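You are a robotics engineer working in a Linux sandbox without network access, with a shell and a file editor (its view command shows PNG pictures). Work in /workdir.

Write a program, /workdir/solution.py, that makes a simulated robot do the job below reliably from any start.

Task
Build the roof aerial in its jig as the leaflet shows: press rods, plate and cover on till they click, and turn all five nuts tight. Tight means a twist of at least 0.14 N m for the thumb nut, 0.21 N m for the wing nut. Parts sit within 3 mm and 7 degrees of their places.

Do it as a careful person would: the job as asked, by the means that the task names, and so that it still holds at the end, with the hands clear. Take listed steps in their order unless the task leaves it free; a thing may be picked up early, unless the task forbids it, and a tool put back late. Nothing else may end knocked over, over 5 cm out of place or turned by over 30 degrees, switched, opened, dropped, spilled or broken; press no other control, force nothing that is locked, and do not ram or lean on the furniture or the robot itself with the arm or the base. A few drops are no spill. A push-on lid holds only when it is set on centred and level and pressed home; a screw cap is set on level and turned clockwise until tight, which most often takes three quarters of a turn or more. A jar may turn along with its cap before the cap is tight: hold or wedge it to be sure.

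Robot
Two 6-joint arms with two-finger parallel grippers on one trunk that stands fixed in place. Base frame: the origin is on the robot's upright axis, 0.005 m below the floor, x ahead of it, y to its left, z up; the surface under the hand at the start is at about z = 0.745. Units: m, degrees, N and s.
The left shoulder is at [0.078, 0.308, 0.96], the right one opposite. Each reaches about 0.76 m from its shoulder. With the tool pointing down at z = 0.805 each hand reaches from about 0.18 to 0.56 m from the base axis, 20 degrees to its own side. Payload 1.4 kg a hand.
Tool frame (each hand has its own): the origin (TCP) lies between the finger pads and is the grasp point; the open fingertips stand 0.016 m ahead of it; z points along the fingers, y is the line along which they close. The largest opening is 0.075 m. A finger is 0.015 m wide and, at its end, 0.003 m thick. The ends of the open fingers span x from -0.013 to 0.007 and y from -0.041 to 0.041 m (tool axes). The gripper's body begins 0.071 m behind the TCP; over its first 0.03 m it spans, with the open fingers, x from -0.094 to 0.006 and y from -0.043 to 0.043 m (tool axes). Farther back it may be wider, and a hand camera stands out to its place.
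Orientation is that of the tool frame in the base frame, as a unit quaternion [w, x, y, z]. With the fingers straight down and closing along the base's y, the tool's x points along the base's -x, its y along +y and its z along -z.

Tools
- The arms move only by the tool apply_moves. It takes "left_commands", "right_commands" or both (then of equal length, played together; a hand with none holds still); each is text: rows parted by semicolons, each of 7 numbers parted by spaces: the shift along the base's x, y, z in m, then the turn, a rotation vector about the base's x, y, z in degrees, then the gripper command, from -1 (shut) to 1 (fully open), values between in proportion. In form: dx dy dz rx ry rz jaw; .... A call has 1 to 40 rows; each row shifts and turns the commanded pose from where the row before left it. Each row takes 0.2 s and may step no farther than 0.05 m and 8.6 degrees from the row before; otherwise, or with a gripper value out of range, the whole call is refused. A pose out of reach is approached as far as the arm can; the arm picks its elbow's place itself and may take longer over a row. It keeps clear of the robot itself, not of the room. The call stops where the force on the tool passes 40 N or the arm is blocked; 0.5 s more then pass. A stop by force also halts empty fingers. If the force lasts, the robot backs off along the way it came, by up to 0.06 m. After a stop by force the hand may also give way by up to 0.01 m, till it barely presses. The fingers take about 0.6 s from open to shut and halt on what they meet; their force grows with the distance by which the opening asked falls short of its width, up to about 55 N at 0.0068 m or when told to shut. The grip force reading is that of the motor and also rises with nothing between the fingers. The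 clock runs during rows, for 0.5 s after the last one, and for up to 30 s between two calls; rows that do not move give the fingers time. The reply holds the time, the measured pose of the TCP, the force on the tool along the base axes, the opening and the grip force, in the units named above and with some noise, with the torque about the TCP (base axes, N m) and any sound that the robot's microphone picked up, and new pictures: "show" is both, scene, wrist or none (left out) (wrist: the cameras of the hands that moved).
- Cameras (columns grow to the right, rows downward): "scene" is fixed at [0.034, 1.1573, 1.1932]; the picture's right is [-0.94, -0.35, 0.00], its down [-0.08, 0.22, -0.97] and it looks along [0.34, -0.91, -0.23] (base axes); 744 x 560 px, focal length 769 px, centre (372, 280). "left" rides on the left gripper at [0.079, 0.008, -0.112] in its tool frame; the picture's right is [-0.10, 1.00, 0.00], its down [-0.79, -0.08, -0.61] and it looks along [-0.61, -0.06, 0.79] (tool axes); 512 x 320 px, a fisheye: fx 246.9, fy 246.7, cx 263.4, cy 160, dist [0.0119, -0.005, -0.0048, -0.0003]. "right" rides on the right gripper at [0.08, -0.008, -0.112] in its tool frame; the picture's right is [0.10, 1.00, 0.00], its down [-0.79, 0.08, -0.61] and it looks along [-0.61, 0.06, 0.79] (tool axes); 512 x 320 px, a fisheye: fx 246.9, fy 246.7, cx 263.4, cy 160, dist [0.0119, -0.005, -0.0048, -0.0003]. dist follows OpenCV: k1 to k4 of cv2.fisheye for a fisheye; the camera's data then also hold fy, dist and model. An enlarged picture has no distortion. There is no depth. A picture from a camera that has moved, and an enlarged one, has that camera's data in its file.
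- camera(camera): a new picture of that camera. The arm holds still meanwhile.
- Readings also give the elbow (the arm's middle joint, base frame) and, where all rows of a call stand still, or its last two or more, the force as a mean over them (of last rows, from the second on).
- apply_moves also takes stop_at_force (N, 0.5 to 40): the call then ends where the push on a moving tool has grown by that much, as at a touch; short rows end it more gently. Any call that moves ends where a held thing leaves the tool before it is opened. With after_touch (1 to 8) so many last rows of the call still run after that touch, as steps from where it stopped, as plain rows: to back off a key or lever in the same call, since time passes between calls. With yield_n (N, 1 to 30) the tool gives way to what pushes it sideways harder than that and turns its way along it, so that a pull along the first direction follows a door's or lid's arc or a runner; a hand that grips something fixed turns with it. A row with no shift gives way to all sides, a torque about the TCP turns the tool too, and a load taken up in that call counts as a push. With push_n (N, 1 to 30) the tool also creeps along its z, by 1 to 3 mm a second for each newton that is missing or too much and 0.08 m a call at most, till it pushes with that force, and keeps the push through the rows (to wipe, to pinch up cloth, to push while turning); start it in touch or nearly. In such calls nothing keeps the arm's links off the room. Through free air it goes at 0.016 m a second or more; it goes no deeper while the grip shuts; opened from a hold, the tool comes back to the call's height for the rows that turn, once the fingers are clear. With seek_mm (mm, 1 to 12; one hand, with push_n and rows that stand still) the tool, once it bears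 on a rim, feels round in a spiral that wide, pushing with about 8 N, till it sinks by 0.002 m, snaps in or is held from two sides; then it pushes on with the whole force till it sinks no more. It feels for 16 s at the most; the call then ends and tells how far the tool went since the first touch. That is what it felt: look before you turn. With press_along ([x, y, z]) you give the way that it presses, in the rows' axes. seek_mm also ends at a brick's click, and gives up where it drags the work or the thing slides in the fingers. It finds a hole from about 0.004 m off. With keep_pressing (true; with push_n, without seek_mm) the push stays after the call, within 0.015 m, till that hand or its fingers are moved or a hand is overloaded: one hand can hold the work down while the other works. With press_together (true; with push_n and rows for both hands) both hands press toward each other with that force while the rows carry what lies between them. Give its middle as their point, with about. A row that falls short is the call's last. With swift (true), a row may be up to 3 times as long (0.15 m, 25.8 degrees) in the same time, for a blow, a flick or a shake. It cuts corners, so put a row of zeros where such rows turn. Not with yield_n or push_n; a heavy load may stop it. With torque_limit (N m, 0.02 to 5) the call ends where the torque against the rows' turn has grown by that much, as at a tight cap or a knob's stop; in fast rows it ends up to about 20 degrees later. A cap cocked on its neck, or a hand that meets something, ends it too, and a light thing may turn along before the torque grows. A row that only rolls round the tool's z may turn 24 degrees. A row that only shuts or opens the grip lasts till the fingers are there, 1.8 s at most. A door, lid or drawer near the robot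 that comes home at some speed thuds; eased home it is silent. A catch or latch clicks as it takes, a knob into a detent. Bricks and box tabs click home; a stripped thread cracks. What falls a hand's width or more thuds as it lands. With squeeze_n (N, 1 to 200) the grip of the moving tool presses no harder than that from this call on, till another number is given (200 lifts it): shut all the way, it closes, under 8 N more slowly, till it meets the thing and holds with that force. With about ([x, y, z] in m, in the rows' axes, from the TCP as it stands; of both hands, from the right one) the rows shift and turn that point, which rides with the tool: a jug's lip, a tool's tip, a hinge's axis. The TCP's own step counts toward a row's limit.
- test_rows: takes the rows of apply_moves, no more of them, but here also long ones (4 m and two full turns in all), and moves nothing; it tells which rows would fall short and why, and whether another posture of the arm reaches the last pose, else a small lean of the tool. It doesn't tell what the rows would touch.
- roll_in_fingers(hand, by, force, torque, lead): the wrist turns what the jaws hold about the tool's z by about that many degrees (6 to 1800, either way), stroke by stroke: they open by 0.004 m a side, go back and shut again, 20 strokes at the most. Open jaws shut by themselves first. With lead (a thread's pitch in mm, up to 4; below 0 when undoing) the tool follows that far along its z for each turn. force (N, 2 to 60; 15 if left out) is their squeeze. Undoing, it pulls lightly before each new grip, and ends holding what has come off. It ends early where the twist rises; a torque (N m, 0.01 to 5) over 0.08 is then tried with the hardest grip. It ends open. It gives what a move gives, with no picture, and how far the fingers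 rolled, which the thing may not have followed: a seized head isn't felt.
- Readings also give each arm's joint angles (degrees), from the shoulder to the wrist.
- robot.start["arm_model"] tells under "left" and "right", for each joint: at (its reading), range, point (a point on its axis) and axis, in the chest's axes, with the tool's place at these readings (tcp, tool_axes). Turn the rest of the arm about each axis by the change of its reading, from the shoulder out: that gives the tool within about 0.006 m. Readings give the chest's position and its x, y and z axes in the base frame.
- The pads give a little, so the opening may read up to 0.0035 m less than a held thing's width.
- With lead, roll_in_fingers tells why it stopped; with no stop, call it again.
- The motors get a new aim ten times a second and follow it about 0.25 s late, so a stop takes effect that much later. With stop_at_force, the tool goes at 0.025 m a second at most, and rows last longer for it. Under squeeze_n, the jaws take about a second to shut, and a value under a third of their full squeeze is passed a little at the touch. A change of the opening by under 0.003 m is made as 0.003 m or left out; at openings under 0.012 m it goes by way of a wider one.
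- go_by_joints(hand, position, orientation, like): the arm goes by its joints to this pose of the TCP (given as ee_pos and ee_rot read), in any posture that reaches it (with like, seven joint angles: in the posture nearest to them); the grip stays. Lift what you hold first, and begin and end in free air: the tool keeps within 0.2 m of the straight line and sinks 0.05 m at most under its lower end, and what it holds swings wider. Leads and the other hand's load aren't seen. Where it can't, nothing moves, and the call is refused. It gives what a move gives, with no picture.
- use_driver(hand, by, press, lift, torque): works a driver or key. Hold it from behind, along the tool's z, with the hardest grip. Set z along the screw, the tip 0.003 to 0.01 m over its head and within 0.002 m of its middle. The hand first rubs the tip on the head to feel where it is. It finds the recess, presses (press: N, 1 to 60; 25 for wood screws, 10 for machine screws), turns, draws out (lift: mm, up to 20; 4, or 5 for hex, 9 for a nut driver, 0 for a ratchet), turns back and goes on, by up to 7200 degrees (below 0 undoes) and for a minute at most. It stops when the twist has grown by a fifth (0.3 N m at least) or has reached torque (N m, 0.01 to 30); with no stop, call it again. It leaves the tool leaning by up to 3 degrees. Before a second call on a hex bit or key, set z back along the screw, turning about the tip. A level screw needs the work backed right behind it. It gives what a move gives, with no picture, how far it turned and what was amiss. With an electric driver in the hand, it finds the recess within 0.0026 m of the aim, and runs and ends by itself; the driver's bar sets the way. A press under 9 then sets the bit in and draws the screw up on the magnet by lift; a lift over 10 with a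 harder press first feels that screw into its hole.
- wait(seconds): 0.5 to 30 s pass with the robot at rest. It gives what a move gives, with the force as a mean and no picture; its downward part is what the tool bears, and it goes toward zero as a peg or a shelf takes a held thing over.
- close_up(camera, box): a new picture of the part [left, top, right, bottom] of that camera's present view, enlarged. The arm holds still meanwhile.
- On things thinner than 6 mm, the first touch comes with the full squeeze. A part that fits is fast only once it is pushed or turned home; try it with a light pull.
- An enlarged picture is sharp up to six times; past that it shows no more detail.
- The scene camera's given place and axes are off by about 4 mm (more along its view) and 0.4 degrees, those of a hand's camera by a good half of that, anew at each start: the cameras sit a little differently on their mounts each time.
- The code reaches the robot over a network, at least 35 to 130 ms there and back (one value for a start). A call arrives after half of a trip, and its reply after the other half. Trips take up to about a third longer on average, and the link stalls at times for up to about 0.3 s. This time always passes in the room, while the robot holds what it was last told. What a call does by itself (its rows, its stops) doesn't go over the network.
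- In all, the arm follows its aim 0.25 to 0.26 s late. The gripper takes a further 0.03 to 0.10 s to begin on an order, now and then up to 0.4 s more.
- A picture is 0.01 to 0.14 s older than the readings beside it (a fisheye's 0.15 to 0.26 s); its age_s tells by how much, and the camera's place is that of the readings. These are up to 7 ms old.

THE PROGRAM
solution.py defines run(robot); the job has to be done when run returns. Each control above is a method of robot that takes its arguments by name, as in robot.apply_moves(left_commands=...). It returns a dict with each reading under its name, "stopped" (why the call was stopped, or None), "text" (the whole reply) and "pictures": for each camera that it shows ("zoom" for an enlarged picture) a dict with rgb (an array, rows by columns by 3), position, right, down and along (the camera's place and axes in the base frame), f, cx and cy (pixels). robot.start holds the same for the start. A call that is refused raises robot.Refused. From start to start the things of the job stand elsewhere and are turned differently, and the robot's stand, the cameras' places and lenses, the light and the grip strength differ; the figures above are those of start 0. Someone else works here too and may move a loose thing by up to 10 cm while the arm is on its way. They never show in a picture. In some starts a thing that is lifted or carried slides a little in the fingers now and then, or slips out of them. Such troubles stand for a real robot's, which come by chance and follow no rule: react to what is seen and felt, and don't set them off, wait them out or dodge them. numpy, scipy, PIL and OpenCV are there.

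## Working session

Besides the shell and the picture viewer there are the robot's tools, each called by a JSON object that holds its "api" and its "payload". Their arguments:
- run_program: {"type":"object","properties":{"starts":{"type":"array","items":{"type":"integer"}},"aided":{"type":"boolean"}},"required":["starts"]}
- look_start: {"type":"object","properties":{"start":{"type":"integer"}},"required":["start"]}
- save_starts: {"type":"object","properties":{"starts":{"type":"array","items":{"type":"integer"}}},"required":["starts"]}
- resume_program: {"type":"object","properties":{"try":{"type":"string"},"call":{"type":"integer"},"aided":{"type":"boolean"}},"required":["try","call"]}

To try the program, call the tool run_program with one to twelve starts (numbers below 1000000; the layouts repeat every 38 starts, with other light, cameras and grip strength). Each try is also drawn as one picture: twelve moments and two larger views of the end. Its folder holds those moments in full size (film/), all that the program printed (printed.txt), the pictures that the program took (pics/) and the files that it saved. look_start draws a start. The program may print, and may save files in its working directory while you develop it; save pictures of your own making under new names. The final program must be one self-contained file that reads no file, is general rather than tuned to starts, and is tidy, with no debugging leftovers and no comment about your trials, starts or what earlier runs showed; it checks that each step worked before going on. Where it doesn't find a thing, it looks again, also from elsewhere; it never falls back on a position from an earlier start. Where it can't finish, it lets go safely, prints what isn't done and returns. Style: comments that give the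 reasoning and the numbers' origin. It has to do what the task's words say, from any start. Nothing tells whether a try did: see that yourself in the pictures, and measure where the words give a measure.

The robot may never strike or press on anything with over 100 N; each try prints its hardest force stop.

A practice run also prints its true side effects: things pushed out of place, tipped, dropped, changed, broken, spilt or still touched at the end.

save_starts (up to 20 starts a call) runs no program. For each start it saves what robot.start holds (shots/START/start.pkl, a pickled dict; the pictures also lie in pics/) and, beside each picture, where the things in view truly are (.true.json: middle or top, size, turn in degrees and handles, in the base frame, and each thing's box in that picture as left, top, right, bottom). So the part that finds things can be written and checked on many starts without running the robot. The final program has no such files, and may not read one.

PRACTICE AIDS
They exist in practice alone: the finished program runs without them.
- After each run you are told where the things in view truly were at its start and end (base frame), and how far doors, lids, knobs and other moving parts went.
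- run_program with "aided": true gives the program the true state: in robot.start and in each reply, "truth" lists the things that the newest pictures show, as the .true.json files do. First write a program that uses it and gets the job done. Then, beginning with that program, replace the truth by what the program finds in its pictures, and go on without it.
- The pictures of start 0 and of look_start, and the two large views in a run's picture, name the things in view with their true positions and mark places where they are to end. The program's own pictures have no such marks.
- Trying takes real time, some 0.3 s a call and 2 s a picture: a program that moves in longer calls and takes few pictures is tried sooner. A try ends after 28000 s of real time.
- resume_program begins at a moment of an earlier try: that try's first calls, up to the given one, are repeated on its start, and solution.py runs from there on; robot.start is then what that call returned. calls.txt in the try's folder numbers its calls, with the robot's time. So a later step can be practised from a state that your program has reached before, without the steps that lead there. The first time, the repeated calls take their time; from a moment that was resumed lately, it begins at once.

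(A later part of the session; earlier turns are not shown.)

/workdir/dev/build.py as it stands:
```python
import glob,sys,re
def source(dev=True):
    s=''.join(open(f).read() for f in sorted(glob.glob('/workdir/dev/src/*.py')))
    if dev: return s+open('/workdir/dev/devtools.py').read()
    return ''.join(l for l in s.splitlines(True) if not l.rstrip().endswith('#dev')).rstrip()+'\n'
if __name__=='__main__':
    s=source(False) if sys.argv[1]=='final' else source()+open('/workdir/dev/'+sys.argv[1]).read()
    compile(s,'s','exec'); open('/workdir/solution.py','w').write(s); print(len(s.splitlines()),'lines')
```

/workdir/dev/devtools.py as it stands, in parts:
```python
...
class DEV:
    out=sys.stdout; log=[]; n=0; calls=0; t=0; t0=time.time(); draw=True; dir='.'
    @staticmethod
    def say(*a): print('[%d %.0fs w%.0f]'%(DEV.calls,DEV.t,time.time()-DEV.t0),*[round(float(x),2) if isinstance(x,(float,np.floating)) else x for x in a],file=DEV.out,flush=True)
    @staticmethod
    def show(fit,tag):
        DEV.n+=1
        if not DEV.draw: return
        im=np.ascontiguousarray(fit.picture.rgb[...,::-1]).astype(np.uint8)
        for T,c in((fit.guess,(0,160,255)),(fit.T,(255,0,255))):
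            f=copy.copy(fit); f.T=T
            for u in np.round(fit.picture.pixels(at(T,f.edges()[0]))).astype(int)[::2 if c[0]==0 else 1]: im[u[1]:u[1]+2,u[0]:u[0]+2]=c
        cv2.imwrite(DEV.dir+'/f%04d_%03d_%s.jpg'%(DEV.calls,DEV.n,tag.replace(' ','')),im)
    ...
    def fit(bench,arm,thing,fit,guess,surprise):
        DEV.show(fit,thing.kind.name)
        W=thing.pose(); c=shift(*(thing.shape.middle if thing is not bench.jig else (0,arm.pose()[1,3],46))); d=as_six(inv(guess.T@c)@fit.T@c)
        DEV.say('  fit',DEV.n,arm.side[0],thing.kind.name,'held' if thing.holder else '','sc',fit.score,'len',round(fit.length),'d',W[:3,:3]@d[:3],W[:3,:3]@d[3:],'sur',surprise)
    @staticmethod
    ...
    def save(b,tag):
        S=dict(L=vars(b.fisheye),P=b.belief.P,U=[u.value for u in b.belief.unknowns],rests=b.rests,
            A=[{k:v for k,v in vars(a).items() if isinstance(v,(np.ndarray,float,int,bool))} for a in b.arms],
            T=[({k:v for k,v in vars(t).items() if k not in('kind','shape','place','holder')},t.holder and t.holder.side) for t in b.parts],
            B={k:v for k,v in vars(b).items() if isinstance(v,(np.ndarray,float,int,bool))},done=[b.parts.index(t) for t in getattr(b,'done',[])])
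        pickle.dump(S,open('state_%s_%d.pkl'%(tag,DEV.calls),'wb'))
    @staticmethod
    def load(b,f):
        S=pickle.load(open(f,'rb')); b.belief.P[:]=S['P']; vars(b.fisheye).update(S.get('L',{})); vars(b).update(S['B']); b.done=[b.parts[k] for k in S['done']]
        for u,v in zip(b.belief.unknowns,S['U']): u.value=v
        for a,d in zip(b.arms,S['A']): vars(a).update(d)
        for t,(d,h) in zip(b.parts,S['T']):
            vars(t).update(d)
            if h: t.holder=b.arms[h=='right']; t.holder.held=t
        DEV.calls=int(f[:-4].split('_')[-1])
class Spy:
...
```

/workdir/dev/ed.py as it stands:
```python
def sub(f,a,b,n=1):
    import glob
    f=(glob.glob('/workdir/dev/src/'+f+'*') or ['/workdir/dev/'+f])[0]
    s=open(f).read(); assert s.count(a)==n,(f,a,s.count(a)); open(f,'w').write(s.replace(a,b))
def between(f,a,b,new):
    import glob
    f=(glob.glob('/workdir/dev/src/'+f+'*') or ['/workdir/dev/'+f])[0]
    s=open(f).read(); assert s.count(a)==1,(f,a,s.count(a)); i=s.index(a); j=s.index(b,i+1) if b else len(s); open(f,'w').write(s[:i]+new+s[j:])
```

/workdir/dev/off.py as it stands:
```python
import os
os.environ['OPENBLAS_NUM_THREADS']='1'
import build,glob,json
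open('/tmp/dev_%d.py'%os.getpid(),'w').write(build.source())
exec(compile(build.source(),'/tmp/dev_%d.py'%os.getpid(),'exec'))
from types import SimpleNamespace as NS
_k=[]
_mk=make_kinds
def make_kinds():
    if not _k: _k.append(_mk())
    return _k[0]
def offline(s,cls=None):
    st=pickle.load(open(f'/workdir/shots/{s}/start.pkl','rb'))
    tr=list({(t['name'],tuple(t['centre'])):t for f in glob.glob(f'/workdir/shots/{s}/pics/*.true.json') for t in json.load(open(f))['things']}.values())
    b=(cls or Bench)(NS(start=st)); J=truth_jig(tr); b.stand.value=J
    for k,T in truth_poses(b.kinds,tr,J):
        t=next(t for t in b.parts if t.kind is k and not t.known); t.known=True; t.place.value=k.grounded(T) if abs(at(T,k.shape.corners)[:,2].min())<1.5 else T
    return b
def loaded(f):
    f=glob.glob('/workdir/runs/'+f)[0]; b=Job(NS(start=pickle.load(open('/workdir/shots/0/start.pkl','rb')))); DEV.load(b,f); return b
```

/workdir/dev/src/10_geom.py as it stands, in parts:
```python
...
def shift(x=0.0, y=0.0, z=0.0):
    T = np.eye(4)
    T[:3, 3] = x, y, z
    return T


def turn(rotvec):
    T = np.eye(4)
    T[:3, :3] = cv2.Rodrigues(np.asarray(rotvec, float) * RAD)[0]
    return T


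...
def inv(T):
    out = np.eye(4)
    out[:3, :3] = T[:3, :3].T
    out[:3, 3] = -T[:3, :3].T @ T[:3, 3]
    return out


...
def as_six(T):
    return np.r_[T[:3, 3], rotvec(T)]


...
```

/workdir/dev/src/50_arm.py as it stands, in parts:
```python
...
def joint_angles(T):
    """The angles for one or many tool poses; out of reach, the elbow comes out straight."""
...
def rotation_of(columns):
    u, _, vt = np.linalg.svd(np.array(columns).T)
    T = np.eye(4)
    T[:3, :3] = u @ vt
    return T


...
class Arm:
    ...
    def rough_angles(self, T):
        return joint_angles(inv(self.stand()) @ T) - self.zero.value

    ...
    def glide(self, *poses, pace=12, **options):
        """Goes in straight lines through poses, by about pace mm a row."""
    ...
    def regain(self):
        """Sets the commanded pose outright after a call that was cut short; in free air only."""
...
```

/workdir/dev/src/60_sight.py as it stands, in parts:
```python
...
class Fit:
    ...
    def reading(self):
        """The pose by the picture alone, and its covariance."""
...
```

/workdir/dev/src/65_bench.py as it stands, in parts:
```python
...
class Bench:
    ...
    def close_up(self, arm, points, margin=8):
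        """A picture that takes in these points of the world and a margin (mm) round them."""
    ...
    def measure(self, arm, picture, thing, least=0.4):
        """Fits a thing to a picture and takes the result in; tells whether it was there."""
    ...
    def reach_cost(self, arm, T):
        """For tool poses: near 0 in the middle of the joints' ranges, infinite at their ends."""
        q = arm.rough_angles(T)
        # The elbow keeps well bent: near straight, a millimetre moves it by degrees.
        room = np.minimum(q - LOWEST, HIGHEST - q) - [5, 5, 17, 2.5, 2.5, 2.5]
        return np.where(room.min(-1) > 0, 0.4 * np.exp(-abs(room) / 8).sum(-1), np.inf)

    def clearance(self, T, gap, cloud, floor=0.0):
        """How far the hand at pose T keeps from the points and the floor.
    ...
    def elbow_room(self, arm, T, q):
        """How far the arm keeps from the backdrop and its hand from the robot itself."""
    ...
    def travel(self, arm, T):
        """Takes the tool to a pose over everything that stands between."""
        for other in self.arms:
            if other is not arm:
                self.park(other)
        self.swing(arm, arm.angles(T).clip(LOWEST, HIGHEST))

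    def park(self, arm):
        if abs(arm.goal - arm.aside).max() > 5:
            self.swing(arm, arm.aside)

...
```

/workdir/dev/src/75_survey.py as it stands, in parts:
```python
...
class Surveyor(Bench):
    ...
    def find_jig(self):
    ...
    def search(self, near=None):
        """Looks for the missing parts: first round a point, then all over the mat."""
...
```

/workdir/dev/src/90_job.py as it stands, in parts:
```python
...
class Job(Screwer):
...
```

```bash
cd /workdir/dev; cat > t11.py <<'E'
from off import *
np.set_printoptions(precision=2)
for s in (0,1,5,10,45):
    st=pickle.load(open(f'/workdir/shots/{s}/start.pkl','rb'))
    print(s,st['chest position'],st['chest axes'])
    for side,sg in(('left',1),('right',-1)):
        w,x,y,z=st[side+'_ee_rot']; T=shift(*np.multiply(st[side+'_ee_pos'],1000)); T[:3,:3]=Rotation.from_quat([x,y,z,w]).as_matrix()
        print('  ',side,joint_angles(inv(shift(60,300*sg,960))@T),st[side+'_joint angles'])
st=pickle.load(open(f'/workdir/shots/1/start.pkl','rb'))
import pprint; pprint.pprint(st['arm_model']['left'],width=200)
E
python t11.py; head -c 1500 ../runs/031_start1/calls.txt; ls ../runs/031_start1 | grep -v jpg
```

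```text
0 [0.0001, -0.0001, 0.9598] [[1.0, -0.0003, 0.0], [0.0003, 1.0, 0.0], [0.0, 0.0, 1.0]]
   left [ 22.57   6.2   93.04  80.7    0.72 -22.23] [-22.6, 6.2, 0.0, 93.0, 80.7, 90.7, -22.3]
   right [ 12.52   8.63  89.77  81.62   0.47 -12.52] [12.5, 8.6, 0.0, 89.8, 81.6, 89.5, 12.5]
1 [-0.0001, -0.0, 0.9601] [[1.0, -0.0001, 0.0], [0.0001, 1.0, 0.0], [0.0, 0.0, 1.0]]
   left [-40.17   8.93  85.87  84.11  -0.58  39.94] [40.1, 9.0, 0.0, 85.8, 84.2, 89.4, 40.0]
   right [ 30.06  14.16  84.84  80.87   0.45 -29.83] [30.1, 14.1, 0.0, 84.9, 80.8, 89.5, 29.9]
5 [-0.0, 0.0, 0.9599] [[1.0, 0.0002, 0.0], [-0.0002, 1.0, 0.0], [0.0, 0.0, 1.0]]
   left [-44.91  18.6   79.32  81.44   0.32  44.56] [44.9, 18.6, 0.0, 79.2, 81.5, 90.4, 44.7]
   right [ 12.6    8.39  92.39  78.96   0.65 -12.49] [12.6, 8.4, 0.0, 92.4, 78.9, 89.3, 12.5]
10 [-0.0, 0.0, 0.9599] [[1.0, -0.0004, 0.0], [0.0004, 1.0, 0.0], [0.0, 0.0, 1.0]]
   left [-40.91  10.55  86.65  82.45   0.3   40.57] [40.9, 10.5, 0.0, 86.6, 82.5, 90.3, 40.6]
   right [ 29.1   12.65  84.43  83.     0.57 -28.76] [29.2, 12.7, 0.0, 84.4, 83.0, 89.5, 28.9]
45 [-0.0001, -0.0001, 0.96] [[1.0, -0.0001, 0.0], [0.0001, 1.0, 0.0], [0.0, 0.0, 1.0]]
   left [-31.58  16.68  82.13  80.74  -0.53  31.36] [31.5, 16.7, 0.0, 82.1, 80.7, 89.4, 31.4]
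   right [ 30.88  15.29  84.05  80.42   0.39 -30.66] [30.9, 15.3, 0.0, 84.1, 80.4, 89.6, 30.6]
{'at': [40.15, 8.96, 0.0, 85.82, 84.19, 89.42, 39.96],
 'axis': [[0.0, 0.0, -1.0], [0.6448, 0.7644, 0.0], [0.0, 0.0, 0.0], [0.6448, 0.7644, 0.0], [0.6448, 0.7644, 0.0], [0.7642, -0.6447, 0.018], [-0.0072, 0.0194, 0.9998]],
 'point': [[0.06, 0.3, -0.0409], [0.0753, 0.2871, 0.0], [0.0753, 0.2871, 0.0], [0.1067, 0.2606, 0.2608], [0.2972, 0.0999, 0.3001], [0.3284, 0.0736, 0.2269], [0.2984, 0.0984, 0.1909]],
 'range': [[-148.0, 173.0], [-88.0, 118.0], [0.0, 0.0], [2.0, 175.0], [-88.0, 88.0], [2.0, 178.0], [-118.0, 118.0]],
 'slides': [False, False, False, False, False, False, False],
 'tcp': [0.2554, 0.096, 0.0596],
 'tool_axes': [[-1.0, 0.0034, -0.0073], [0.0035, 0.9998, -0.0193], [0.0072, -0.0194, -0.9998]]}
1 6.1 s apply_moves
2 8.7 s apply_moves
3 11.3 s apply_moves
4 11.3 s camera
5 13.2 s close_up
6 13.4 s close_up
7 13.5 s close_up
8 16.2 s apply_moves
9 18.8 s apply_moves
10 18.9 s camera
11 20.7 s close_up
12 20.9 s close_up
13 21.0 s close_up
14 23.6 s apply_moves
15 26.9 s apply_moves
16 27.0 s close_up
17 27.2 s camera
18 27.3 s close_up
19 29.0 s close_up
20 31.9 s close_up
21 34.6 s close_up
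22 35.0 s close_up
23 36.6 s apply_moves
24 36.7 s close_up
25 36.8 s camera
26 37.0 s close_up
27 38.7 s close_up
28 39.5 s close_up
29 40.2 s close_up
30 42.4 s apply_moves
31 42.7 s close_up
32 42.8 s camera
33 43.0 s close_up
34 47.9 s apply_moves
35 47.9 s close_up
36 48.1 s camera
37 48.2 s close_up
38 49.5 s close_up
39 51.3 s close_up
40 54.2 s apply_moves
41 54.3 s close_up
42 54.4 s camera
43 54.6 s close_up
44 56.1 s close_up
45 57.5 s close_up
46 59.0 s close_up
47 62.1 s apply_moves
48 62.2 s close_up
49 62.3 s camera
50 64.2 s apply_moves
51 66.6 s apply_moves
52 66.7 s close_up
53 66.9 s camera
54 67.0 s close_up
55 67.5 s close_up
56 69.7 s apply_moves
57 69.8 s close_up
58 70.0 s camera
59 70.1 s close_up
60 73.1 s close_up
61 74.4 s close_up
62 75.9 s apply_moves
63 76.0 s close_up
64 76.2 s camera
65 76.4 s close_up
66 79.5 s close_up
67 82.8 s apply_moves
68 82.9 s close_up
69 83.0 s camera
70 83.1 s close_up
71 84.2 s close_up
72 87.5 s close_up
73 97.7 s apply_moves
74 100.0 s apply_moves
75 100.0 s close_up
76 101.5 s apply_moves
77 102.9 s apply_moves
78 10calls.txt
film
film.png
out.txt
pics
printed.txt
solution.py
state_k0_122.pkl
state_k1_180.pkl
state_k2_215.pkl
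state_k3_254.pkl
state_k4_306.pkl
state_k5_333.pkl
state_k6_1891.pkl
state_k7_2002.pkl
state_k8_2035.pkl
state_k9_2187.pkl
state_s_72.pkl
```

```bash
cd /workdir/dev; grep -v "blob\|\] part " ../runs/031_start1/out.txt | sed 's/ M \[[^]]*\]//; s/  */ /g' | cut -c1-170 | awk '/STEP 3/,/STEP 6/' | head -120
```

```text
[215 258s w383] STEP 3 medium rod
[215 258s w383] plan medium rod 1.08 left final [-83.9 341.2 0.1] -> [ 0. 165.6 36. ] up 0 0 w 16.0 tip [-0. 0. 14.5] lean 0 0
[215 258s w383] plan medium rod 1.09 left final [ 85.8 378.3 0.1] -> [ 0. 165.6 36. ] up 0 0 w 16.0 tip [-0. 0. 14.5] lean 0 0
[215 258s w383] swing left 2
[217 262s w386] fit 103 l medium rod sc 0.79 len 256 d [-0. 1. -0.1] [-0.1 -0.1 0.3] sur 2.06
[218 263s w387] settle 0 [-0.7 0.6 0.1]
[219 264s w388] settle 0 [1.1 0.1 0.7]
[220 265s w389] gap 15.2 16.0 56.6
[220 265s w389] lift (array([0., 0., 3.]), array([ 0., 0., 41.])) -0.57
[222 267s w392] fit 104 l medium rod held sc 0.79 len 207 d [-0.3 0.1 -0.7] [-0.4 -0.5 -0.1] sur 0.82
[222 267s w392] swing left 5
[224 271s w396] fit 105 l jig sc 0.7 len 216 d [ 1.6 -2.1 1.6] [ 0. -0. -0.1] sur 5.22
[224 271s w396] fit 106 l medium rod sc 0.77 len 237 d [ 1.6 -2.1 -1.4] [ 0.5 -0. -0.3] sur 5.14
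[224 271s w396] fit 107 l medium rod held sc 0.78 len 199 d [-0. -0. -0.1] [-0.1 -0.2 -0. ] sur 0.4
[226 272s w398] fit 108 l jig sc 0.8 len 215 d [ 0.5 -1. -1.4] [-0. -0.1 -0.1] sur 2.88
[226 272s w398] fit 109 l medium rod sc 0.77 len 242 d [-0.2 -0. -0.6] [ 0. -0.2 -0.1] sur 1.62
[226 272s w399] fit 110 l medium rod held sc 0.78 len 201 d [-0. 0. -0.1] [ 0.1 -0.1 -0. ] sur 0.32
[226 272s w399] seen [-0.6 1.2 18. 0.2 0.2 -0.1] F [-2.2, 0.7, -0.7] gap 14.8
[227 274s w400] settle 1 [0.1 0.2 0.7]
[228 276s w403] sink 7 [ 0.7 -0.4 7. -0. -0.1 -0. ] F [0.0, 1.0, -0.2] gap 14.8
[229 277s w407] sink 1 [ 1. -0.7 4.4 -0.1 -0.1 -0.1] F [-1.3, 0.1, 1.6] gap 14.8
[232 279s w410] fit 111 l jig sc 0.8 len 204 d [ 1.4 -1.5 0.3] [ 0. -0.1 -0.1] sur 3.9
[232 279s w410] fit 112 l medium rod sc 0.77 len 241 d [ 0.4 -0.2 0.5] [-0.1 -0.1 -0.1] sur 1.87
[232 279s w410] fit 113 l medium rod held sc 0.77 len 198 d [-0. 0. -0.] [ 0.1 -0. -0. ] sur 0.2
[232 279s w410] seen [-0.6 0.7 14.3 0.2 0.3 -0.1] F [2.3, -1.2, -0.2] gap 14.8
[237 284s w416] settle 4 [ 0.3 -0.4 -0.4]
[238 287s w418] sink 7 [ 1.3 -1. 6.7 -0.1 -0.1 -0.1] F [1.5, -0.1, -0.6] gap 14.8
[239 288s w422] sink 1 [ 0.6 -0.2 0.9 -0.1 -0.1 -0. ] F [-1.9, 0.6, 1.2] gap 14.8
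[240 289s w424] lift (array([0., 0., 3.]), array([ 0., 0., 41.])) -0.58
[242 291s w426] fit 114 l jig sc 0.8 len 213 d [ 3.3 -1.9 0.9] [-0. -0.1 -0.1] sur 7.25
[242 291s w426] fit 115 l medium rod sc 0.78 len 247 d [-0.5 0.5 0.6] [ 0. -0.1 0. ] sur 1.38
[242 291s w426] fit 116 l medium rod sc 0.8 len 256 d [-0.5 -0.5 1. ] [ 0.3 -0.3 -0. ] sur 0.8
[242 291s w426] end [ 0.2 -0.5 1.9 0.2 -0.5 -0. ]
[242 291s w426] swing left 0
[244 293s w428] fit 117 l jig sc 0.8 len 234 d [-0.8 1.3 -1.6] [ 0. -0. -0.] sur 4.4
[244 293s w428] fit 118 l medium rod sc 0.8 len 215 d [-0.8 1.4 -0.4] [-0.3 0.1 0. ] sur 4.69
[244 293s w428] fit 119 l medium rod sc 0.78 len 282 d [-0.7 0.6 -0. ] [-0.2 0.1 -0.1] sur 2.58
[245 294s w429] settle 0 [-0.2 -0.4 1.7]
[250 298s w439] !! apply_moves ['heard: snap']
[250 298s w439] pressed 16 ['snap'] [-0.5 -1.5 -5.6] [2.3, -1.5, 16.8]
[252 301s w445] lift (array([0., 0., 3.]), array([ 0., 0., 41.])) -0.57
[254 303s w446] fit 120 l jig sc 0.82 len 248 d [-0. 0.1 -0.3] [-0. -0. 0.1] sur 1.11
[254 303s w447] fit 121 l medium rod sc 0.79 len 231 d [-0.5 0.4 0.3] [-0.1 -0.1 0.3] sur 2.13
[254 303s w447] fit 122 l medium rod sc 0.78 len 289 d [-0.4 0. 0.1] [-0. 0.4 0.1] sur 0.59
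[254 303s w447] end [-0.6 -0.1 1.6 -0.1 -0.2 0. ]
[254 303s w447] DONE medium rod [0.6 1.6 0.2]
[254 303s w447] STEP 4 medium rod
[254 303s w447] plan cover 1.24 right final [-145.6 20.5 0.1] -> [ 0. -4.1 53. ] up 0 0 w 50.0 tip [ 0. -1.4 12.1] lean 10 10
[254 303s w447] plan medium rod 1.12 left final [ 85.8 378.7 0.1] -> [ 0. 127.6 36. ] up 0 0 w 16.0 tip [-0. 0. 14.5] lean 0 0
[254 303s w447] swing left 2
[256 306s w450] fit 123 l medium rod sc 0.77 len 267 d [ 4.7 -2. -0.1] [0. 0.1 0. ] sur 8.32
[259 310s w452] settle 2 [1.9 0.3 1.2]
[263 314s w454] settle 2 [ 0.9 0.1 -0.7]
[264 315s w455] gap 15.2 16.0 56.4
[264 315s w455] lift (array([0., 0., 3.]), array([ 0., 0., 41.])) -0.57
[266 317s w458] fit 124 l medium rod held sc 0.76 len 194 d [0. 0.2 0.6] [-0. -0.2 -0.3] sur 0.61
[266 317s w458] swing left 5
[268 320s w462] fit 125 l jig sc 0.47 len 197 d [ 3.6 -0.1 2. ] [-0. -0. -0.] sur 7.37
[268 320s w462] fit 126 l medium rod sc 0.75 len 232 d [ 1.6 -4.7 -2.6] [ 0.4 -0.3 -0.3] sur 7.46
[268 320s w462] fit 127 l medium rod held sc 0.79 len 204 d [-0.1 0. 0.2] [-0.1 0.1 0.1] sur 0.4
[270 322s w464] fit 128 l jig sc 0.47 len 180 d [ 1.8 -0.2 1.6] [-0. -0. -0.1] sur 5.39
[270 322s w464] fit 129 l medium rod sc 0.76 len 240 d [ 0.5 -0.8 0.6] [-0.3 -0.1 -0.3] sur 2.24
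[270 322s w464] fit 130 l medium rod held sc 0.78 len 197 d [-0.1 -0. 0.2] [-0. 0.1 0. ] sur 0.36
[270 322s w464] seen [-2.2 0.7 14.6 0.4 0.6 0.1] F [-3.0, 1.4, -1.2] gap 14.8
[275 327s w470] settle 4 [ 0.9 -0.1 -2.3]
[276 330s w475] sink 7 [1.6 0.2 6.3 0.3 0. 0.1] F [3.7, -1.3, 3.9] gap 14.8
[277 331s w480] sink 1 [ 1.2 -0.5 5.3 -0.1 -0.1 0.1] F [4.4, -0.9, 4.9] gap 14.8
[280 333s w484] fit 131 l jig sc 0.81 len 182 d [ 0.8 -1.8 0.3] [-0. -0.1 -0.1] sur 4.12
[280 333s w484] fit 132 l medium rod sc 0.78 len 238 d [0.2 1.5 0.3] [-0. 0.1 0. ] sur 4.08
[280 333s w484] fit 133 l medium rod held sc 0.79 len 196 d [-0.1 -0. 0.2] [-0.1 0.1 0.1] sur 0.39
[280 333s w484] seen [-1.3 2.3 12.4 0.5 0.5 0.2] F [-3.1, 2.1, -1.1] gap 14.8
[281 334s w485] settle 1 [-0.1 0.4 -1.2]
[282 337s w488] sink 7 [ 0.8 -0.1 5.9 0.2 0.2 0. ] F [-3.5, 1.7, 0.0] gap 14.8
[283 338s w492] sink 1 [ 1.8 -0.1 5.8 0.1 -0.1 0.1] F [4.8, -1.6, 4.5] gap 14.8
[286 340s w496] fit 134 l jig sc 0.75 len 181 d [ 0.6 -1.9 1.2] [ 0.1 -0. -0.1] sur 5.26
[286 340s w496] fit 135 l medium rod sc 0.77 len 240 d [ 0.6 0.2 -0.4] [-0. -0. 0.] sur 1.4
[286 340s w496] fit 136 l medium rod held sc 0.78 len 196 d [-0.1 -0. 0.1] [-0.2 0.1 0. ] sur 0.39
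[286 340s w496] seen [ 0.1 1.4 13.9 0.3 0.2 0.2] F [-1.3, 1.2, -1.9] gap 14.8
[287 342s w497] settle 1 [ 0.2 -0.2 -0.5]
[288 344s w499] sink 7 [ 1. -0.7 6.8 0.1 0.2 0.1] F [-4.1, 1.7, 0.1] gap 14.8
[289 345s w503] sink 1 [ 2.1 -1. 0.4 0.2 -0. 0.2] F [-0.9, -0.8, 0.8] gap 14.8
[290 346s w505] lift (array([0., 0., 3.]), array([ 0., 0., 41.])) -0.69
[292 348s w507] fit 137 l jig sc 0.81 len 179 d [ 1.2 -1.5 0.6] [ 0. -0.1 -0.1] sur 4.1
[292 348s w507] fit 138 l medium rod sc 0.78 len 244 d [0.5 0.4 0.7] [ 0.2 0.1 -0.1] sur 2.68
[292 348s w507] fit 139 l medium rod sc 0.79 len 256 d [-1.6 -0.6 1.9] [ 0. -0.4 0.2] sur 1.79
[292 348s w507] end [ 0.6 -1.1 1.7 0.3 -0.6 0.4]
[292 348s w507] swing left 0
[294 350s w509] fit 140 l jig sc 0.79 len 189 d [-0.9 0.6 -1. ] [-0. -0. 0.] sur 3.34
[294 350s w509] fit 141 l medium rod sc 0.81 len 260 d [-1. 1.4 -0. ] [ 0.2 -0.1 0.4] sur 5.4
[294 350s w509] fit 142 l medium rod sc 0.79 len 252 d [-0.9 0.7 -0. ] [-0.1 0.2 0.2] sur 3.39
[295 352s w511] settle 0 [ 0.4 -0.6 -0.2]
[302 358s w527] !! apply_moves ['heard: snap']
[302 358s w527] pressed 22 ['snap'] [ 0.4 0.1 -8.1] [1.5, -1.7, 19.5]
[304 360s w531] lift (array([0., 0., 3.]), array([ 0., 0., 41.])) -0.57
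[306 362s w532] fit 143 l jig sc 0.82 len 173 d [ 0.4 -0.1 0.2] [ 0. -0. -0.] sur 1.17
[306 362s w533] fit 144 l medium rod sc 0.81 len 240 d [ 0.2 -0.2 -0. ] [0.3 0.1 0.2] sur 1.23
[306 362s w533] fit 145 l medium rod sc 0.78 len 290 d [-0.1 -0.1 -1.1] [-0.2 0.5 0. ] sur 0.49
[306 362s w533] end [ 0.1 -0.9 0.3 0. -0.2 0.5]
[306 362s w533] DONE medium rod [0.9 0.3 0.5]
[306 362s w533] STEP 5 long rod
[306 362s w533] plan thumb nut NONE [-64.6 -19.8 0. -0.2 -0.3 2.4]
[306 362s w534] plan thumb nut 2.12 right via [-64.6 -19.8 0. ] -> [ -75. -248. 0.] up 0 0 w 22.34 tip [0. 0. 8.5] lean 0 0
[306 362s w534] swing left 0
[307 368s w537] swing right 0
[309 371s w540] fit 146 r thumb nut sc 0.74 len 139 d [0.7 1.8 0.5] [-0. 0.3 -1.6] sur 1.69
[310 372s w541] settle 0 [ 0. -0.1 0.2]
[311 374s w542] settle 0 [-0.5 -0.2 -0.3]
[312 375s w544] gap 20.7 22.34 56.3
[312 375s w544] lift (array([0., 0., 3.]), array([ 0., 0., 41.])) -0.57
[314 377s w548] fit 147 r thumb nut held sc 0.65 len 86 d [0.6 1.1 0.3] [-0.5 1.2 -0.1] sur 1.47
[314 377s w548] swing right 1
[316 380s w552] fit 148 r thumb nut held sc 0.66 len 86 d [ 0.1 -0.2 -0.4] [ 0.3 -0.6 -0.1] sur 0.72
[320 384s w561] settle 1 [-0.1 -0.7 1.6]
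[323 387s w565] fit 149 r thumb nut sc 0.73 len 138 d [ 0.2 -1.5 0.9] [-0.1 0.1 1.6] sur 1.17
[323 387s w565] plan thumb nut 1.1 right final [ -74.8 -249.4 0. ] -> [-21. -4.1 65. ] up 0 0 w 22.34 tip [0. 0. 8.5] lean 0 0
[323 387s w565] plan wing nut NONE [ 79.6 -40.1 6.8 -77.8 -49.8 51.3]
[323 387s w566] plan wing nut 4.14 right via [ 79.6 -40.1 6.8] -> [-145. -398. 2.3] up 88 20 w 32.6 tip [ 0. 1.7 13. ] lean 28 40
[323 387s w566] swing right 5
[325 392s w570] fit 150 r wing nut sc 0.73 len 170 d [ 0.5 0.2 -0.5] [-0.3 -0.7 0.7] sur 1.34
[328 396s w572] settle 2 [-0.7 -0.4 2.4]
```

```bash
cd /workdir/dev; cat > t11.py <<'E'
from off import *
np.set_printoptions(precision=2)
for s in sorted(map(int,os.listdir('/workdir/shots'))):
    st=pickle.load(open(f'/workdir/shots/{s}/start.pkl','rb'))
    o=[]
    for side,sg in(('left',1),('right',-1)):
        w,x,y,z=st[side+'_ee_rot']; T=shift(*np.multiply(st[side+'_ee_pos'],1000)); T[:3,:3]=Rotation.from_quat([x,y,z,w]).as_matrix()
        d=st['pictures'][side]
        given = shift(*np.multiply(d["position"], 1000)) @ rotation_of([d["right"], d["down"], d["along"]])
        o+=[as_six(inv(T)@given),round(d['f'],1)]
    print(s,*o)
E
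python t11.py | head -24
```

```text
0 [  80.4     8.62 -111.29  -28.43  -31.4    91.79] 246.9 [  78.73   -8.3  -113.01  -30.59  -27.71   81.14] 246.9
1 [  80.35    8.35 -111.54  -28.44  -31.22   91.75] 246.9 [  78.66   -7.98 -112.91  -30.64  -27.65   81.15] 246.9
2 [  80.19    8.32 -111.59  -28.54  -31.37   91.77] 246.9 [  78.59   -8.31 -113.14  -30.63  -27.77   81.06] 246.9
3 [  80.56    8.55 -111.25  -28.38  -31.42   91.73] 246.9 [  78.36   -8.6  -113.25  -30.47  -27.63   81.13] 246.9
4 [  80.48    8.24 -111.67  -28.58  -31.37   91.82] 246.9 [  78.53   -8.43 -113.    -30.76  -27.77   81.16] 246.9
5 [  80.42    8.07 -111.41  -28.37  -31.26   91.72] 246.9 [  78.69   -8.19 -112.86  -30.43  -27.67   81.18] 246.9
6 [  80.29    8.22 -111.6   -28.5   -31.43   91.66] 246.9 [  78.6    -8.3  -113.05  -30.62  -27.72   81.03] 246.9
7 [  80.41    8.33 -111.4   -28.47  -31.29   91.71] 246.9 [  78.85   -8.45 -112.88  -30.64  -27.63   81.02] 246.9
8 [  80.53    8.38 -111.31  -28.47  -31.27   91.61] 246.9 [  78.5    -8.4  -113.07  -30.57  -27.59   81.  ] 246.9
9 [  80.66    8.16 -111.8   -28.47  -31.39   91.72] 246.9 [  78.55   -8.35 -112.91  -30.5   -27.71   81.05] 246.9
10 [  80.46    8.31 -111.55  -28.41  -31.39   91.86] 246.9 [  78.73   -7.83 -112.9   -30.47  -27.9    81.23] 246.9
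11 [  80.54    8.53 -111.58  -28.37  -31.42   91.77] 246.9 [  78.93   -8.43 -113.17  -30.61  -27.68   81.13] 246.9
12 [  80.53    8.4  -111.39  -28.28  -31.47   91.71] 246.9 [  78.66   -8.56 -112.94  -30.53  -27.76   81.07] 246.9
13 [  80.57    8.39 -111.65  -28.42  -31.31   91.67] 246.9 [  78.63   -8.48 -113.2   -30.63  -27.69   81.02] 246.9
14 [  80.78    8.49 -111.7   -28.45  -31.41   91.78] 246.9 [  78.6    -8.3  -113.03  -30.65  -27.7    81.11] 246.9
15 [  80.37    8.52 -111.65  -28.4   -31.21   91.86] 246.9 [  78.64   -8.   -112.96  -30.61  -27.64   81.22] 246.9
16 [  80.54    8.24 -111.51  -28.38  -31.42   91.71] 246.9 [  78.81   -8.26 -112.75  -30.56  -27.65   81.07] 246.9
17 [  80.29    7.99 -111.4   -28.53  -31.29   91.81] 246.9 [  78.58   -8.58 -112.92  -30.65  -27.75   81.1 ] 246.9
18 [  79.96    8.44 -111.6   -28.35  -31.37   91.75] 246.9 [  78.75   -7.97 -112.54  -30.58  -27.7    81.  ] 246.9
19 [  80.26    8.34 -111.35  -28.37  -31.29   91.79] 246.9 [  78.64   -8.42 -112.94  -30.48  -27.62   81.15] 246.9
38 [  80.43    8.64 -111.35  -28.53  -31.38   91.87] 246.9 [  78.48   -8.15 -112.97  -30.7   -27.68   81.12] 246.9
39 [  80.24    8.71 -111.52  -28.34  -31.39   91.8 ] 246.9 [  78.79   -8.38 -112.88  -30.63  -27.74   81.13] 246.9
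40 [  80.29    8.32 -111.65  -28.43  -31.41   91.69] 246.9 [  78.37   -8.5  -113.02  -30.56  -27.7    81.09] 246.9
41 [  80.76    8.55 -111.55  -28.36  -31.43   91.79] 246.9 [  78.71   -8.43 -112.93  -30.53  -27.69   81.22] 246.9
```

```bash
cd /workdir/dev; for r in 1 5; do echo == $r; grep "l jig\|fingers\|rough\|!!" ../runs/031_start$r/out.txt | grep -v "heard: snap" | sed 's/ M \[[^]]*\]//; s/  */ /g' | cut -c1-120 | head -$((r==1?28:62)); done; ls ../runs/031_start1/pics | head -5; ls ../runs/031_start1/pics | wc -l
```

```text
== 1
[4 11s w13] rough jig left 0.89 0.73 [-2.2 18.3 3.9 -1.3 -1.2 -0.2]
[5 11s w14] fit 2 l jig sc 0.82 len 546 d [-0.1 0.7 -0.5] [-0.3 -1.9 0. ] sur 0.69
[6 11s w15] fingers left 0.54 [-2.6 0. -0.5 0. -0.1 0. ]
[7 11s w16] fingers left 0.56 [-2.3 0. -2. 0. -0.1 -0.1]
[10 19s w21] rough jig right 0.9 0.68 [-0.2 -1.4 0.8 0.6 -2.1 0.2]
[12 19s w24] fingers right 0.57 [ 0.2 -2.6 -0.4 0.1 -0. 0. ]
[13 19s w24] fingers right 0.49 [ 0.9 -2.2 -3.4 0.1 0.1 -0.1]
[16 27s w28] fit 9 l jig sc 0.81 len 475 d [-7.1 -1.5 -3.6] [-0.4 -1.8 0. ] sur 2.78
[24 37s w45] fit 15 l jig sc 0.82 len 655 d [2. 1. 0.6] [ 0. -0.2 0. ] sur 2.54
[31 42s w55] fit 20 l jig sc 0.83 len 356 d [ 0.7 0.2 -0.3] [ 0. -0.1 -0.1] sur 1.24
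[35 48s w63] fit 22 l jig sc 0.81 len 519 d [-1.6 1.2 -0.4] [ 0.1 -0. 0. ] sur 1.19
[41 54s w74] fit 26 l jig sc 0.81 len 804 d [-0.8 0.3 -0.1] [ 0. -0. -0.1] sur 1.94
[48 62s w87] fit 31 l jig sc 0.82 len 497 d [ 0.5 -0.1 0.7] [-0. -0.1 -0.1] sur 1.24
[82 108s w149] fit 48 l jig sc 0.8 len 292 d [-1.4 -0.5 -0.9] [-0. 0. 0.1] sur 2.08
[84 109s w151] fit 50 l jig sc 0.8 len 273 d [ 0.5 -0.5 -0.3] [-0. -0. -0.] sur 1.2
[93 119s w168] fit 52 l jig sc 0.78 len 259 d [-0.3 -1.5 0.2] [-0. -0.1 -0. ] sur 2.88
[103 130s w185] fit 54 l jig sc 0.78 len 269 d [ 0.4 -0.9 0.1] [-0. -0.1 -0. ] sur 1.67
[108 137s w197] fit 56 l jig sc 0.79 len 283 d [ 0.3 -0.2 0. ] [-0. -0.1 -0. ] sur 0.82
[110 138s w199] fit 58 l jig sc 0.8 len 300 d [ 1.1 0.8 -0.4] [-0. -0.1 -0.1] sur 1.98
[122 150s w219] fit 60 l jig sc 0.8 len 331 d [-1.8 0.4 0.1] [-0. 0.1 0.1] sur 2.38
[149 187s w267] fit 68 l jig sc 0.78 len 280 d [ 1.4 0.8 -0.6] [-0.1 -0. 0. ] sur 3.09
[151 189s w270] fit 71 l jig sc 0.8 len 269 d [-1.1 0.2 -1.3] [-0. -0. 0.1] sur 2.8
[158 197s w283] fit 74 l jig sc 0.8 len 234 d [ 0.4 -0.7 0.4] [ 0. -0. 0.] sur 1.62
[164 204s w294] fit 77 l jig sc 0.8 len 259 d [-1.1 0.4 0.3] [0. 0. 0.1] sur 1.62
[166 206s w296] fit 80 l jig sc 0.78 len 318 d [-0.2 -1.1 -0.5] [ 0. -0. -0.1] sur 2.7
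[180 220s w322] fit 83 l jig sc 0.8 len 337 d [-0.4 0.2 -0.2] [-0. 0.1 0.1] sur 0.81
[189 232s w336] fit 88 l jig sc 0.8 len 247 d [ 0.8 -0.1 -1. ] [-0.1 -0. 0. ] sur 2.31
[191 234s w339] fit 91 l jig sc 0.8 len 231 d [ 0.1 0. -0.5] [-0. -0. 0.] sur 1.03
== 5
[4 11s w13] rough jig left 0.89 0.79 [-1. 0.7 -0.1 -0.2 -0.3 0.2]
[5 11s w15] fit 2 l jig sc 0.83 len 751 d [ 0.2 0.5 -0. ] [-0. -1.7 -0.1] sur 0.58
[6 11s w15] fingers left 0.57 [-0.6 -0.1 0. 0. -0. -0. ]
[7 11s w16] fingers left 0.54 [-0.3 -0.2 -1.4 0. 0. -0.2]
[10 19s w22] rough jig right 0.89 0.77 [-0.3 3.1 0.6 -0.4 -1.5 -0.3]
[12 19s w24] fingers right 0.59 [-0.4 -2.9 -0.5 0.2 -0. 0. ]
[13 19s w25] fingers right 0.6 [-0.3 -2.9 -0.6 0.2 -0. 0.1]
[16 28s w29] fit 9 l jig sc 0.82 len 467 d [-2.9 -2.5 0.4] [-0.3 -1.1 0. ] sur 0.9
[22 36s w43] fit 13 l jig sc 0.84 len 643 d [-1.3 0.3 -0.9] [-0. 0. -0.] sur 1.97
[32 44s w58] fit 21 l jig sc 0.84 len 362 d [-0.6 -0.7 -0.5] [-0. 0. -0.] sur 1.34
[36 50s w66] fit 23 l jig sc 0.82 len 521 d [ 2.8 -0.1 1. ] [-0. -0.2 -0.1] sur 1.56
[42 56s w77] fit 27 l jig sc 0.83 len 764 d [-0.7 -0.1 -0.3] [-0.1 0. -0.1] sur 1.58
[50 67s w95] fit 33 l jig sc 0.83 len 505 d [-0.5 0.6 -1. ] [ 0. 0.1 -0. ] sur 1.63
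[86 111s w154] fit 50 l jig sc 0.8 len 283 d [ 0.8 -0.9 0.5] [-0. 0. -0.] sur 1.76
[88 112s w156] fit 52 l jig sc 0.81 len 271 d [ 0.3 0.1 -0.5] [-0. 0. -0.] sur 0.88
[96 122s w172] fit 54 l jig sc 0.8 len 281 d [-0.6 -0.2 -0.1] [-0. -0. 0.] sur 0.94
[98 124s w173] fit 56 l jig sc 0.82 len 303 d [-0.2 -0.4 0.1] [-0. -0. -0.] sur 1.03
[111 137s w201] fit 58 l jig sc 0.82 len 328 d [ 0.2 -0.1 0.3] [-0. -0. -0.] sur 0.66
[120 148s w214] fit 62 l jig sc 0.81 len 264 d [ 0.4 0.2 -0.5] [-0. -0. -0.] sur 0.95
[122 149s w216] fit 65 l jig sc 0.82 len 268 d [-0.1 0. -0.3] [-0. -0. 0.] sur 0.51
[129 158s w230] fit 68 l jig sc 0.81 len 256 d [-0.1 -0. 0.1] [-0. -0. 0.] sur 0.52
[131 160s w232] fit 71 l jig sc 0.79 len 274 d [-0.3 0. -0.7] [ 0. -0.1 -0.2] sur 2.77
[143 172s w257] fit 74 l jig sc 0.81 len 293 d [ 0.7 -0.1 0.5] [ 0. -0. 0.] sur 1.66
[153 186s w273] fit 79 l jig sc 0.8 len 241 d [ 0.8 1.4 -0.5] [-0. -0. 0.1] sur 3.38
[155 188s w275] fit 82 l jig sc 0.77 len 233 d [-0.3 -2.5 0.3] [ 0. -0. -0.1] sur 5.65
[162 197s w290] fit 85 l jig sc 0.81 len 231 d [-1.2 0. -0.2] [ 0. -0. -0.] sur 2.72
[164 199s w292] fit 88 l jig sc 0.82 len 258 d [ 0.4 -0.7 0.4] [ 0.1 -0.1 -0.2] sur 2.16
[177 212s w319] fit 91 l jig sc 0.83 len 256 d [ 0.2 -0.6 0.1] [-0. -0. 0.] sur 1.31
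[187 226s w333] fit 96 l jig sc 0.82 len 225 d [ 0.4 -0.2 -0.2] [-0. -0. 0.] sur 0.8
[189 228s w335] fit 99 l jig sc 0.82 len 216 d [0.4 0.4 0.2] [ 0. -0. -0.] sur 1.45
[199 240s w354] fit 102 l jig sc 0.83 len 222 d [-0. -0.7 0.2] [-0. -0. -0.] sur 1.57
[201 242s w356] fit 105 l jig sc 0.83 len 250 d [ 0.4 -0.2 0.1] [-0. -0. 0.] sur 1.07
[215 256s w384] fit 108 l jig sc 0.83 len 235 d [-0.4 -0.2 -0.2] [-0. -0. -0.] sur 0.92
[226 272s w399] fit 113 l jig sc 0.83 len 197 d [ 0.5 -0.2 0.2] [-0. -0. 0.] sur 1.42
[228 273s w401] fit 116 l jig sc 0.83 len 181 d [-0.5 0.2 0.2] [-0. 0. 0.1] sur 1.23
[238 285s w417] fit 119 l jig sc 0.83 len 183 d [-0. 0.3 0.2] [ 0. -0. 0.] sur 0.86
[240 287s w419] fit 122 l jig sc 0.83 len 185 d [ 0.2 -0.2 0.4] [ 0. -0. -0.] sur 0.99
[253 300s w441] fit 125 l jig sc 0.83 len 184 d [-0.2 -0.3 0.3] [-0. -0. 0.1] sur 1.14
[279 344s w489] fit 134 l jig sc 0.83 len 184 d [ 0. 0.9 -0.5] [ 0. -0. 0.] sur 2.07
[281 346s w491] fit 137 l jig sc 0.83 len 174 d [ 0.3 -0.8 0.8] [-0. 0. 0.] sur 3.23
[287 354s w505] fit 140 l jig sc 0.83 len 179 d [-0.5 -0.5 0.2] [-0. 0. -0.] sur 1.75
[322 411s w584] fit 155 l jig sc 0.79 len 261 d [ 0.1 -0.2 0.2] [-0. -0. -0.] sur 0.62
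[326 413s w588] fit 157 l jig sc 0.75 len 174 d [-0.5 0.2 -0.3] [-0. 0. 0.] sur 1.13
[330 415s w591] fit 159 l jig sc 0.81 len 379 d [-0.3 0.1 -0.1] [-0. 0. -0.] sur 0.64
[334 417s w595] fit 161 l jig sc 0.77 len 193 d [-0. 0. -0.1] [-0. -0. -0.] sur 0.36
[338 420s w598] fit 163 l jig sc 0.8 len 265 d [-0.8 0.2 -0.7] [ 0. 0. -0.1] sur 1.96
[342 423s w603] fit 165 l jig sc 0.82 len 297 d [ 0.6 -0.6 0. ] [-0.1 -0. 0.1] sur 1.75
[345 425s w606] fit 166 l jig sc 0.82 len 143 d [-0.5 0.5 -0.3] [-0. 0. 0.] sur 1.41
[348 427s w608] fit 167 l jig sc 0.77 len 179 d [-0.7 0.2 -0.4] [0. 0. 0.] sur 1.4
[385 454s w651] fit 188 l jig sc 0.76 len 159 d [0.8 0. 0.1] [ 0. -0. -0.] sur 0.74
[391 457s w656] fit 192 l jig sc 0.78 len 187 d [-0.8 -0. -0.3] [ 0. 0. -0.] sur 1.29
[395 459s w661] fit 194 l jig sc 0.0 len 0 d [ 0. -0. 0.] [0. 0. 0.] sur None
[399 462s w665] fit 196 l jig sc 0.82 len 270 d [ 0.4 -0.3 0.1] [-0. -0. 0.] sur 0.93
[403 465s w669] fit 198 l jig sc 0.79 len 308 d [-0.2 -0.4 0.2] [-0.1 0. -0. ] sur 1.36
[407 468s w673] fit 200 l jig sc 0.8 len 361 d [-1.5 -0.2 -0.1] [-0. 0. 0.] sur 2.42
[410 470s w676] fit 201 l jig sc 0.66 len 19 d [ 0.4 -0.1 0. ] [-0. -0. -0.] sur 0.59
[413 473s w680] fit 202 l jig sc 0.79 len 390 d [-1.1 0.1 0.2] [-0. 0. -0.] sur 1.88
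[416 476s w683] fit 203 l jig sc 0.84 len 253 d [-0. -0.5 0.1] [-0. -0. 0.] sur 1.09
[419 477s w686] fit 204 l jig sc 0.83 len 288 d [-0.6 0.3 0.2] [0. 0. 0.] sur 1.52
[423 480s w690] fit 206 l jig sc 0.0 len 0 d [-0. -0. 0.] [0. 0. 0.] sur None
[427 483s w694] fit 208 l jig sc 0.83 len 224 d [-1.3 -0.1 -0.9] [ 0. 0.1 -0. ] sur 2.86
[494 538s w775] fit 248 l jig sc 0.67 len 32 d [-0.5 -0.4 0.1] [-0. 0. 0.] sur 0.79
000_left.json
000_left.png
000_right.json
000_right.png
000_scene.json
2080
```

```bash
cd /workdir/dev; cat cal5.py | head -60; python - <<'E'
from ed import *
sub('devtools.py',"        DEV.show(fit,thing.kind.name)\n","        DEV.show(fit,thing.kind.name)\n        if fit.score>0.4 and not thing.holder: DEV.meas.append(dict(call=DEV.calls,side=arm.side,thing=-1 if thing is bench.jig else bench.parts.index(thing),motors=arm.motors,play=arm.play,ja=getattr(arm,'reply')[arm.side+'_joint angles'],score=fit.score,read=fit.reading(),aim=arm.aim,held=bool(arm.held)))\n")
sub('devtools.py',"log=[]; n=0;","log=[]; meas=[]; n=0;")
sub('devtools.py',"        pickle.dump(S,open('state","        pickle.dump((DEV.log,DEV.meas),open('log.pkl','wb'))\n        pickle.dump(S,open('state")
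E
cat > r8.py <<'E'
def run(robot):
    DEV.out=open('out.txt','w'); DEV.draw=False
    import traceback
    b=Job(Spy(robot)); rnd=np.random.default_rng(1)
    try:
        b.find_jig(); b.search(); DEV.save(b,'s')
        cloud=b.cloud()
        for arm in b.arms:
            n=0
            while n<26:
                y=rnd.uniform(-60,280)*arm.sign
                T=shift(rnd.uniform(-30,30),y,110)@turn(Z*rnd.choice([0,0,90,-90,45,-45]))@turn(X*rnd.uniform(-10,10))@turn(Y*(180+rnd.uniform(-30,20)))
                if not(np.isfinite(b.reach_cost(arm,T)+b.reach_cost(arm,shift(0,0,30)@T)) and b.clearance(T,75,cloud)>15 and b.elbow_room(arm,T,arm.rough_angles(T))>10): continue
                n+=1
                try: b.travel(arm,shift(0,0,30)@T)
                except GiveUp: continue
                if n==14: arm.adrift=True; arm.regain(); DEV.say('REGAIN')
                for h in (None,0,15):
                    if h is not None: arm.glide(shift(0,0,h)@T)
                    b.measure(arm,b.close_up(arm,[(0,y-90,46),(0,y+90,46)]),b.jig,0.65)
                DEV.say('pose',n,arm.q,arm.trim)
            DEV.save(b,arm.side)
        for a in b.arms: b.park(a)
    except Exception: DEV.say(traceback.format_exc())
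E
python build.py r8.py
```

```text
from cal2 import *
import cal2
D.update(json.load(open('D.json'))); D.update(hc=0.8,hr=2.8,pb=12,az=3,uz=3,fb=10,fr=2.5,ra=19,rb2=21.5)
S=shapes(D)
runs=['../runs/004_start5','../runs/004_start10']
data=[pickle.load(open(r+'/cal2.pkl','rb')) for r in runs]
for (P,objs),seeds in zip(data,[[('wing',47,-120),('wing',-48,-38),('wing',-160,-243),('terminal cover',-110,60)],[('wing',52,-70),('wing',-150,-97),('terminal cover',-118,82)]]):
    J=objs[0][1]
    for n,x,y in seeds:
        cand=[(unit(v['T'][:3,3]-at(J,[x,y,0]))[2],v,c) for v in P if v['score']>.5 for c in v['pics'] if (lambda L,Q:L.shows(Q,70) and L.pixels(Q)[1]<340)(Lens({**c,'rgb':np.zeros((512,512))}),at(inv(v['T'])@J,[x,y,5.]))]
        _,v,c=max(cand,key=lambda a:a[0]); pic=getpic(c); best=[]
        for yaw in range(0,360,6):
            T=J@shift(x,y,0)@turn(Z*yaw)@(shift(0,0,6)@turn(X*100)@shift(0,0,-10) if n=='wing' else np.eye(4)); M=inv(v['T'])@T
            p,t,w=S[n].outline(inv(M)[:3,3]); uv,nn,_=pic.trace(M,p,t); sc=pic.shift_scores(uv,nn,w/w.sum(),2,20); k=np.unravel_index(sc.argmax(),sc.shape)
            r=v['T'][:3,:3]@pic.rays(pic.pixels(M[:3,3])+(np.array(k[::-1])-20)*2); T[:3,3]=v['T'][:3,3]+r*(T[2,3]-v['T'][2,3])/r[2]; best.append((sc.max(),T))
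        sc,T=max(best,key=lambda a:a[0]); print(n,sc); objs.append([n,T])
# drop samples with a close parallel neighbour
old=cal2.visible
def vis2(pic,C,h,objs,S,border=3):
    out=[]
    for i,p,t,w in old(pic,C,h,objs,S,border):
        uv,n,_=pic.trace(inv(C)@objs[i][1],p,t); d=uv[None]-uv[:,None]; a=abs((d*n[:,None]).sum(2))
        crowd=((a>.7)&(a<3.5)&(norm(d,axis=2)<6)&(abs(n@n.T)>.95)).any(1)
        out.append((i,p,t,w*np.where(crowd,.02,1)))
    return out
ba(data,D,(3,2),('dh','hc','pb','az','uz','fb','fr','ra','rb2','nt'))
cal2.visible=vis2
ba(data,D,(1.3,1,.8,.8),('dh',))
json.dump(D,open('D2.json','w'))
for r,d in zip(runs,data):
    pickle.dump(d,open(r+'/cal5.pkl','wb'))
    for n,T in d[1]:
        T=inv(d[1][0][1])@T
        if n=='wing': print(n,T[:3,3],T[2,:3],np.sort(at(T,wing(NS(**D)).corners)[:,2])[:3])
2373 lines
```

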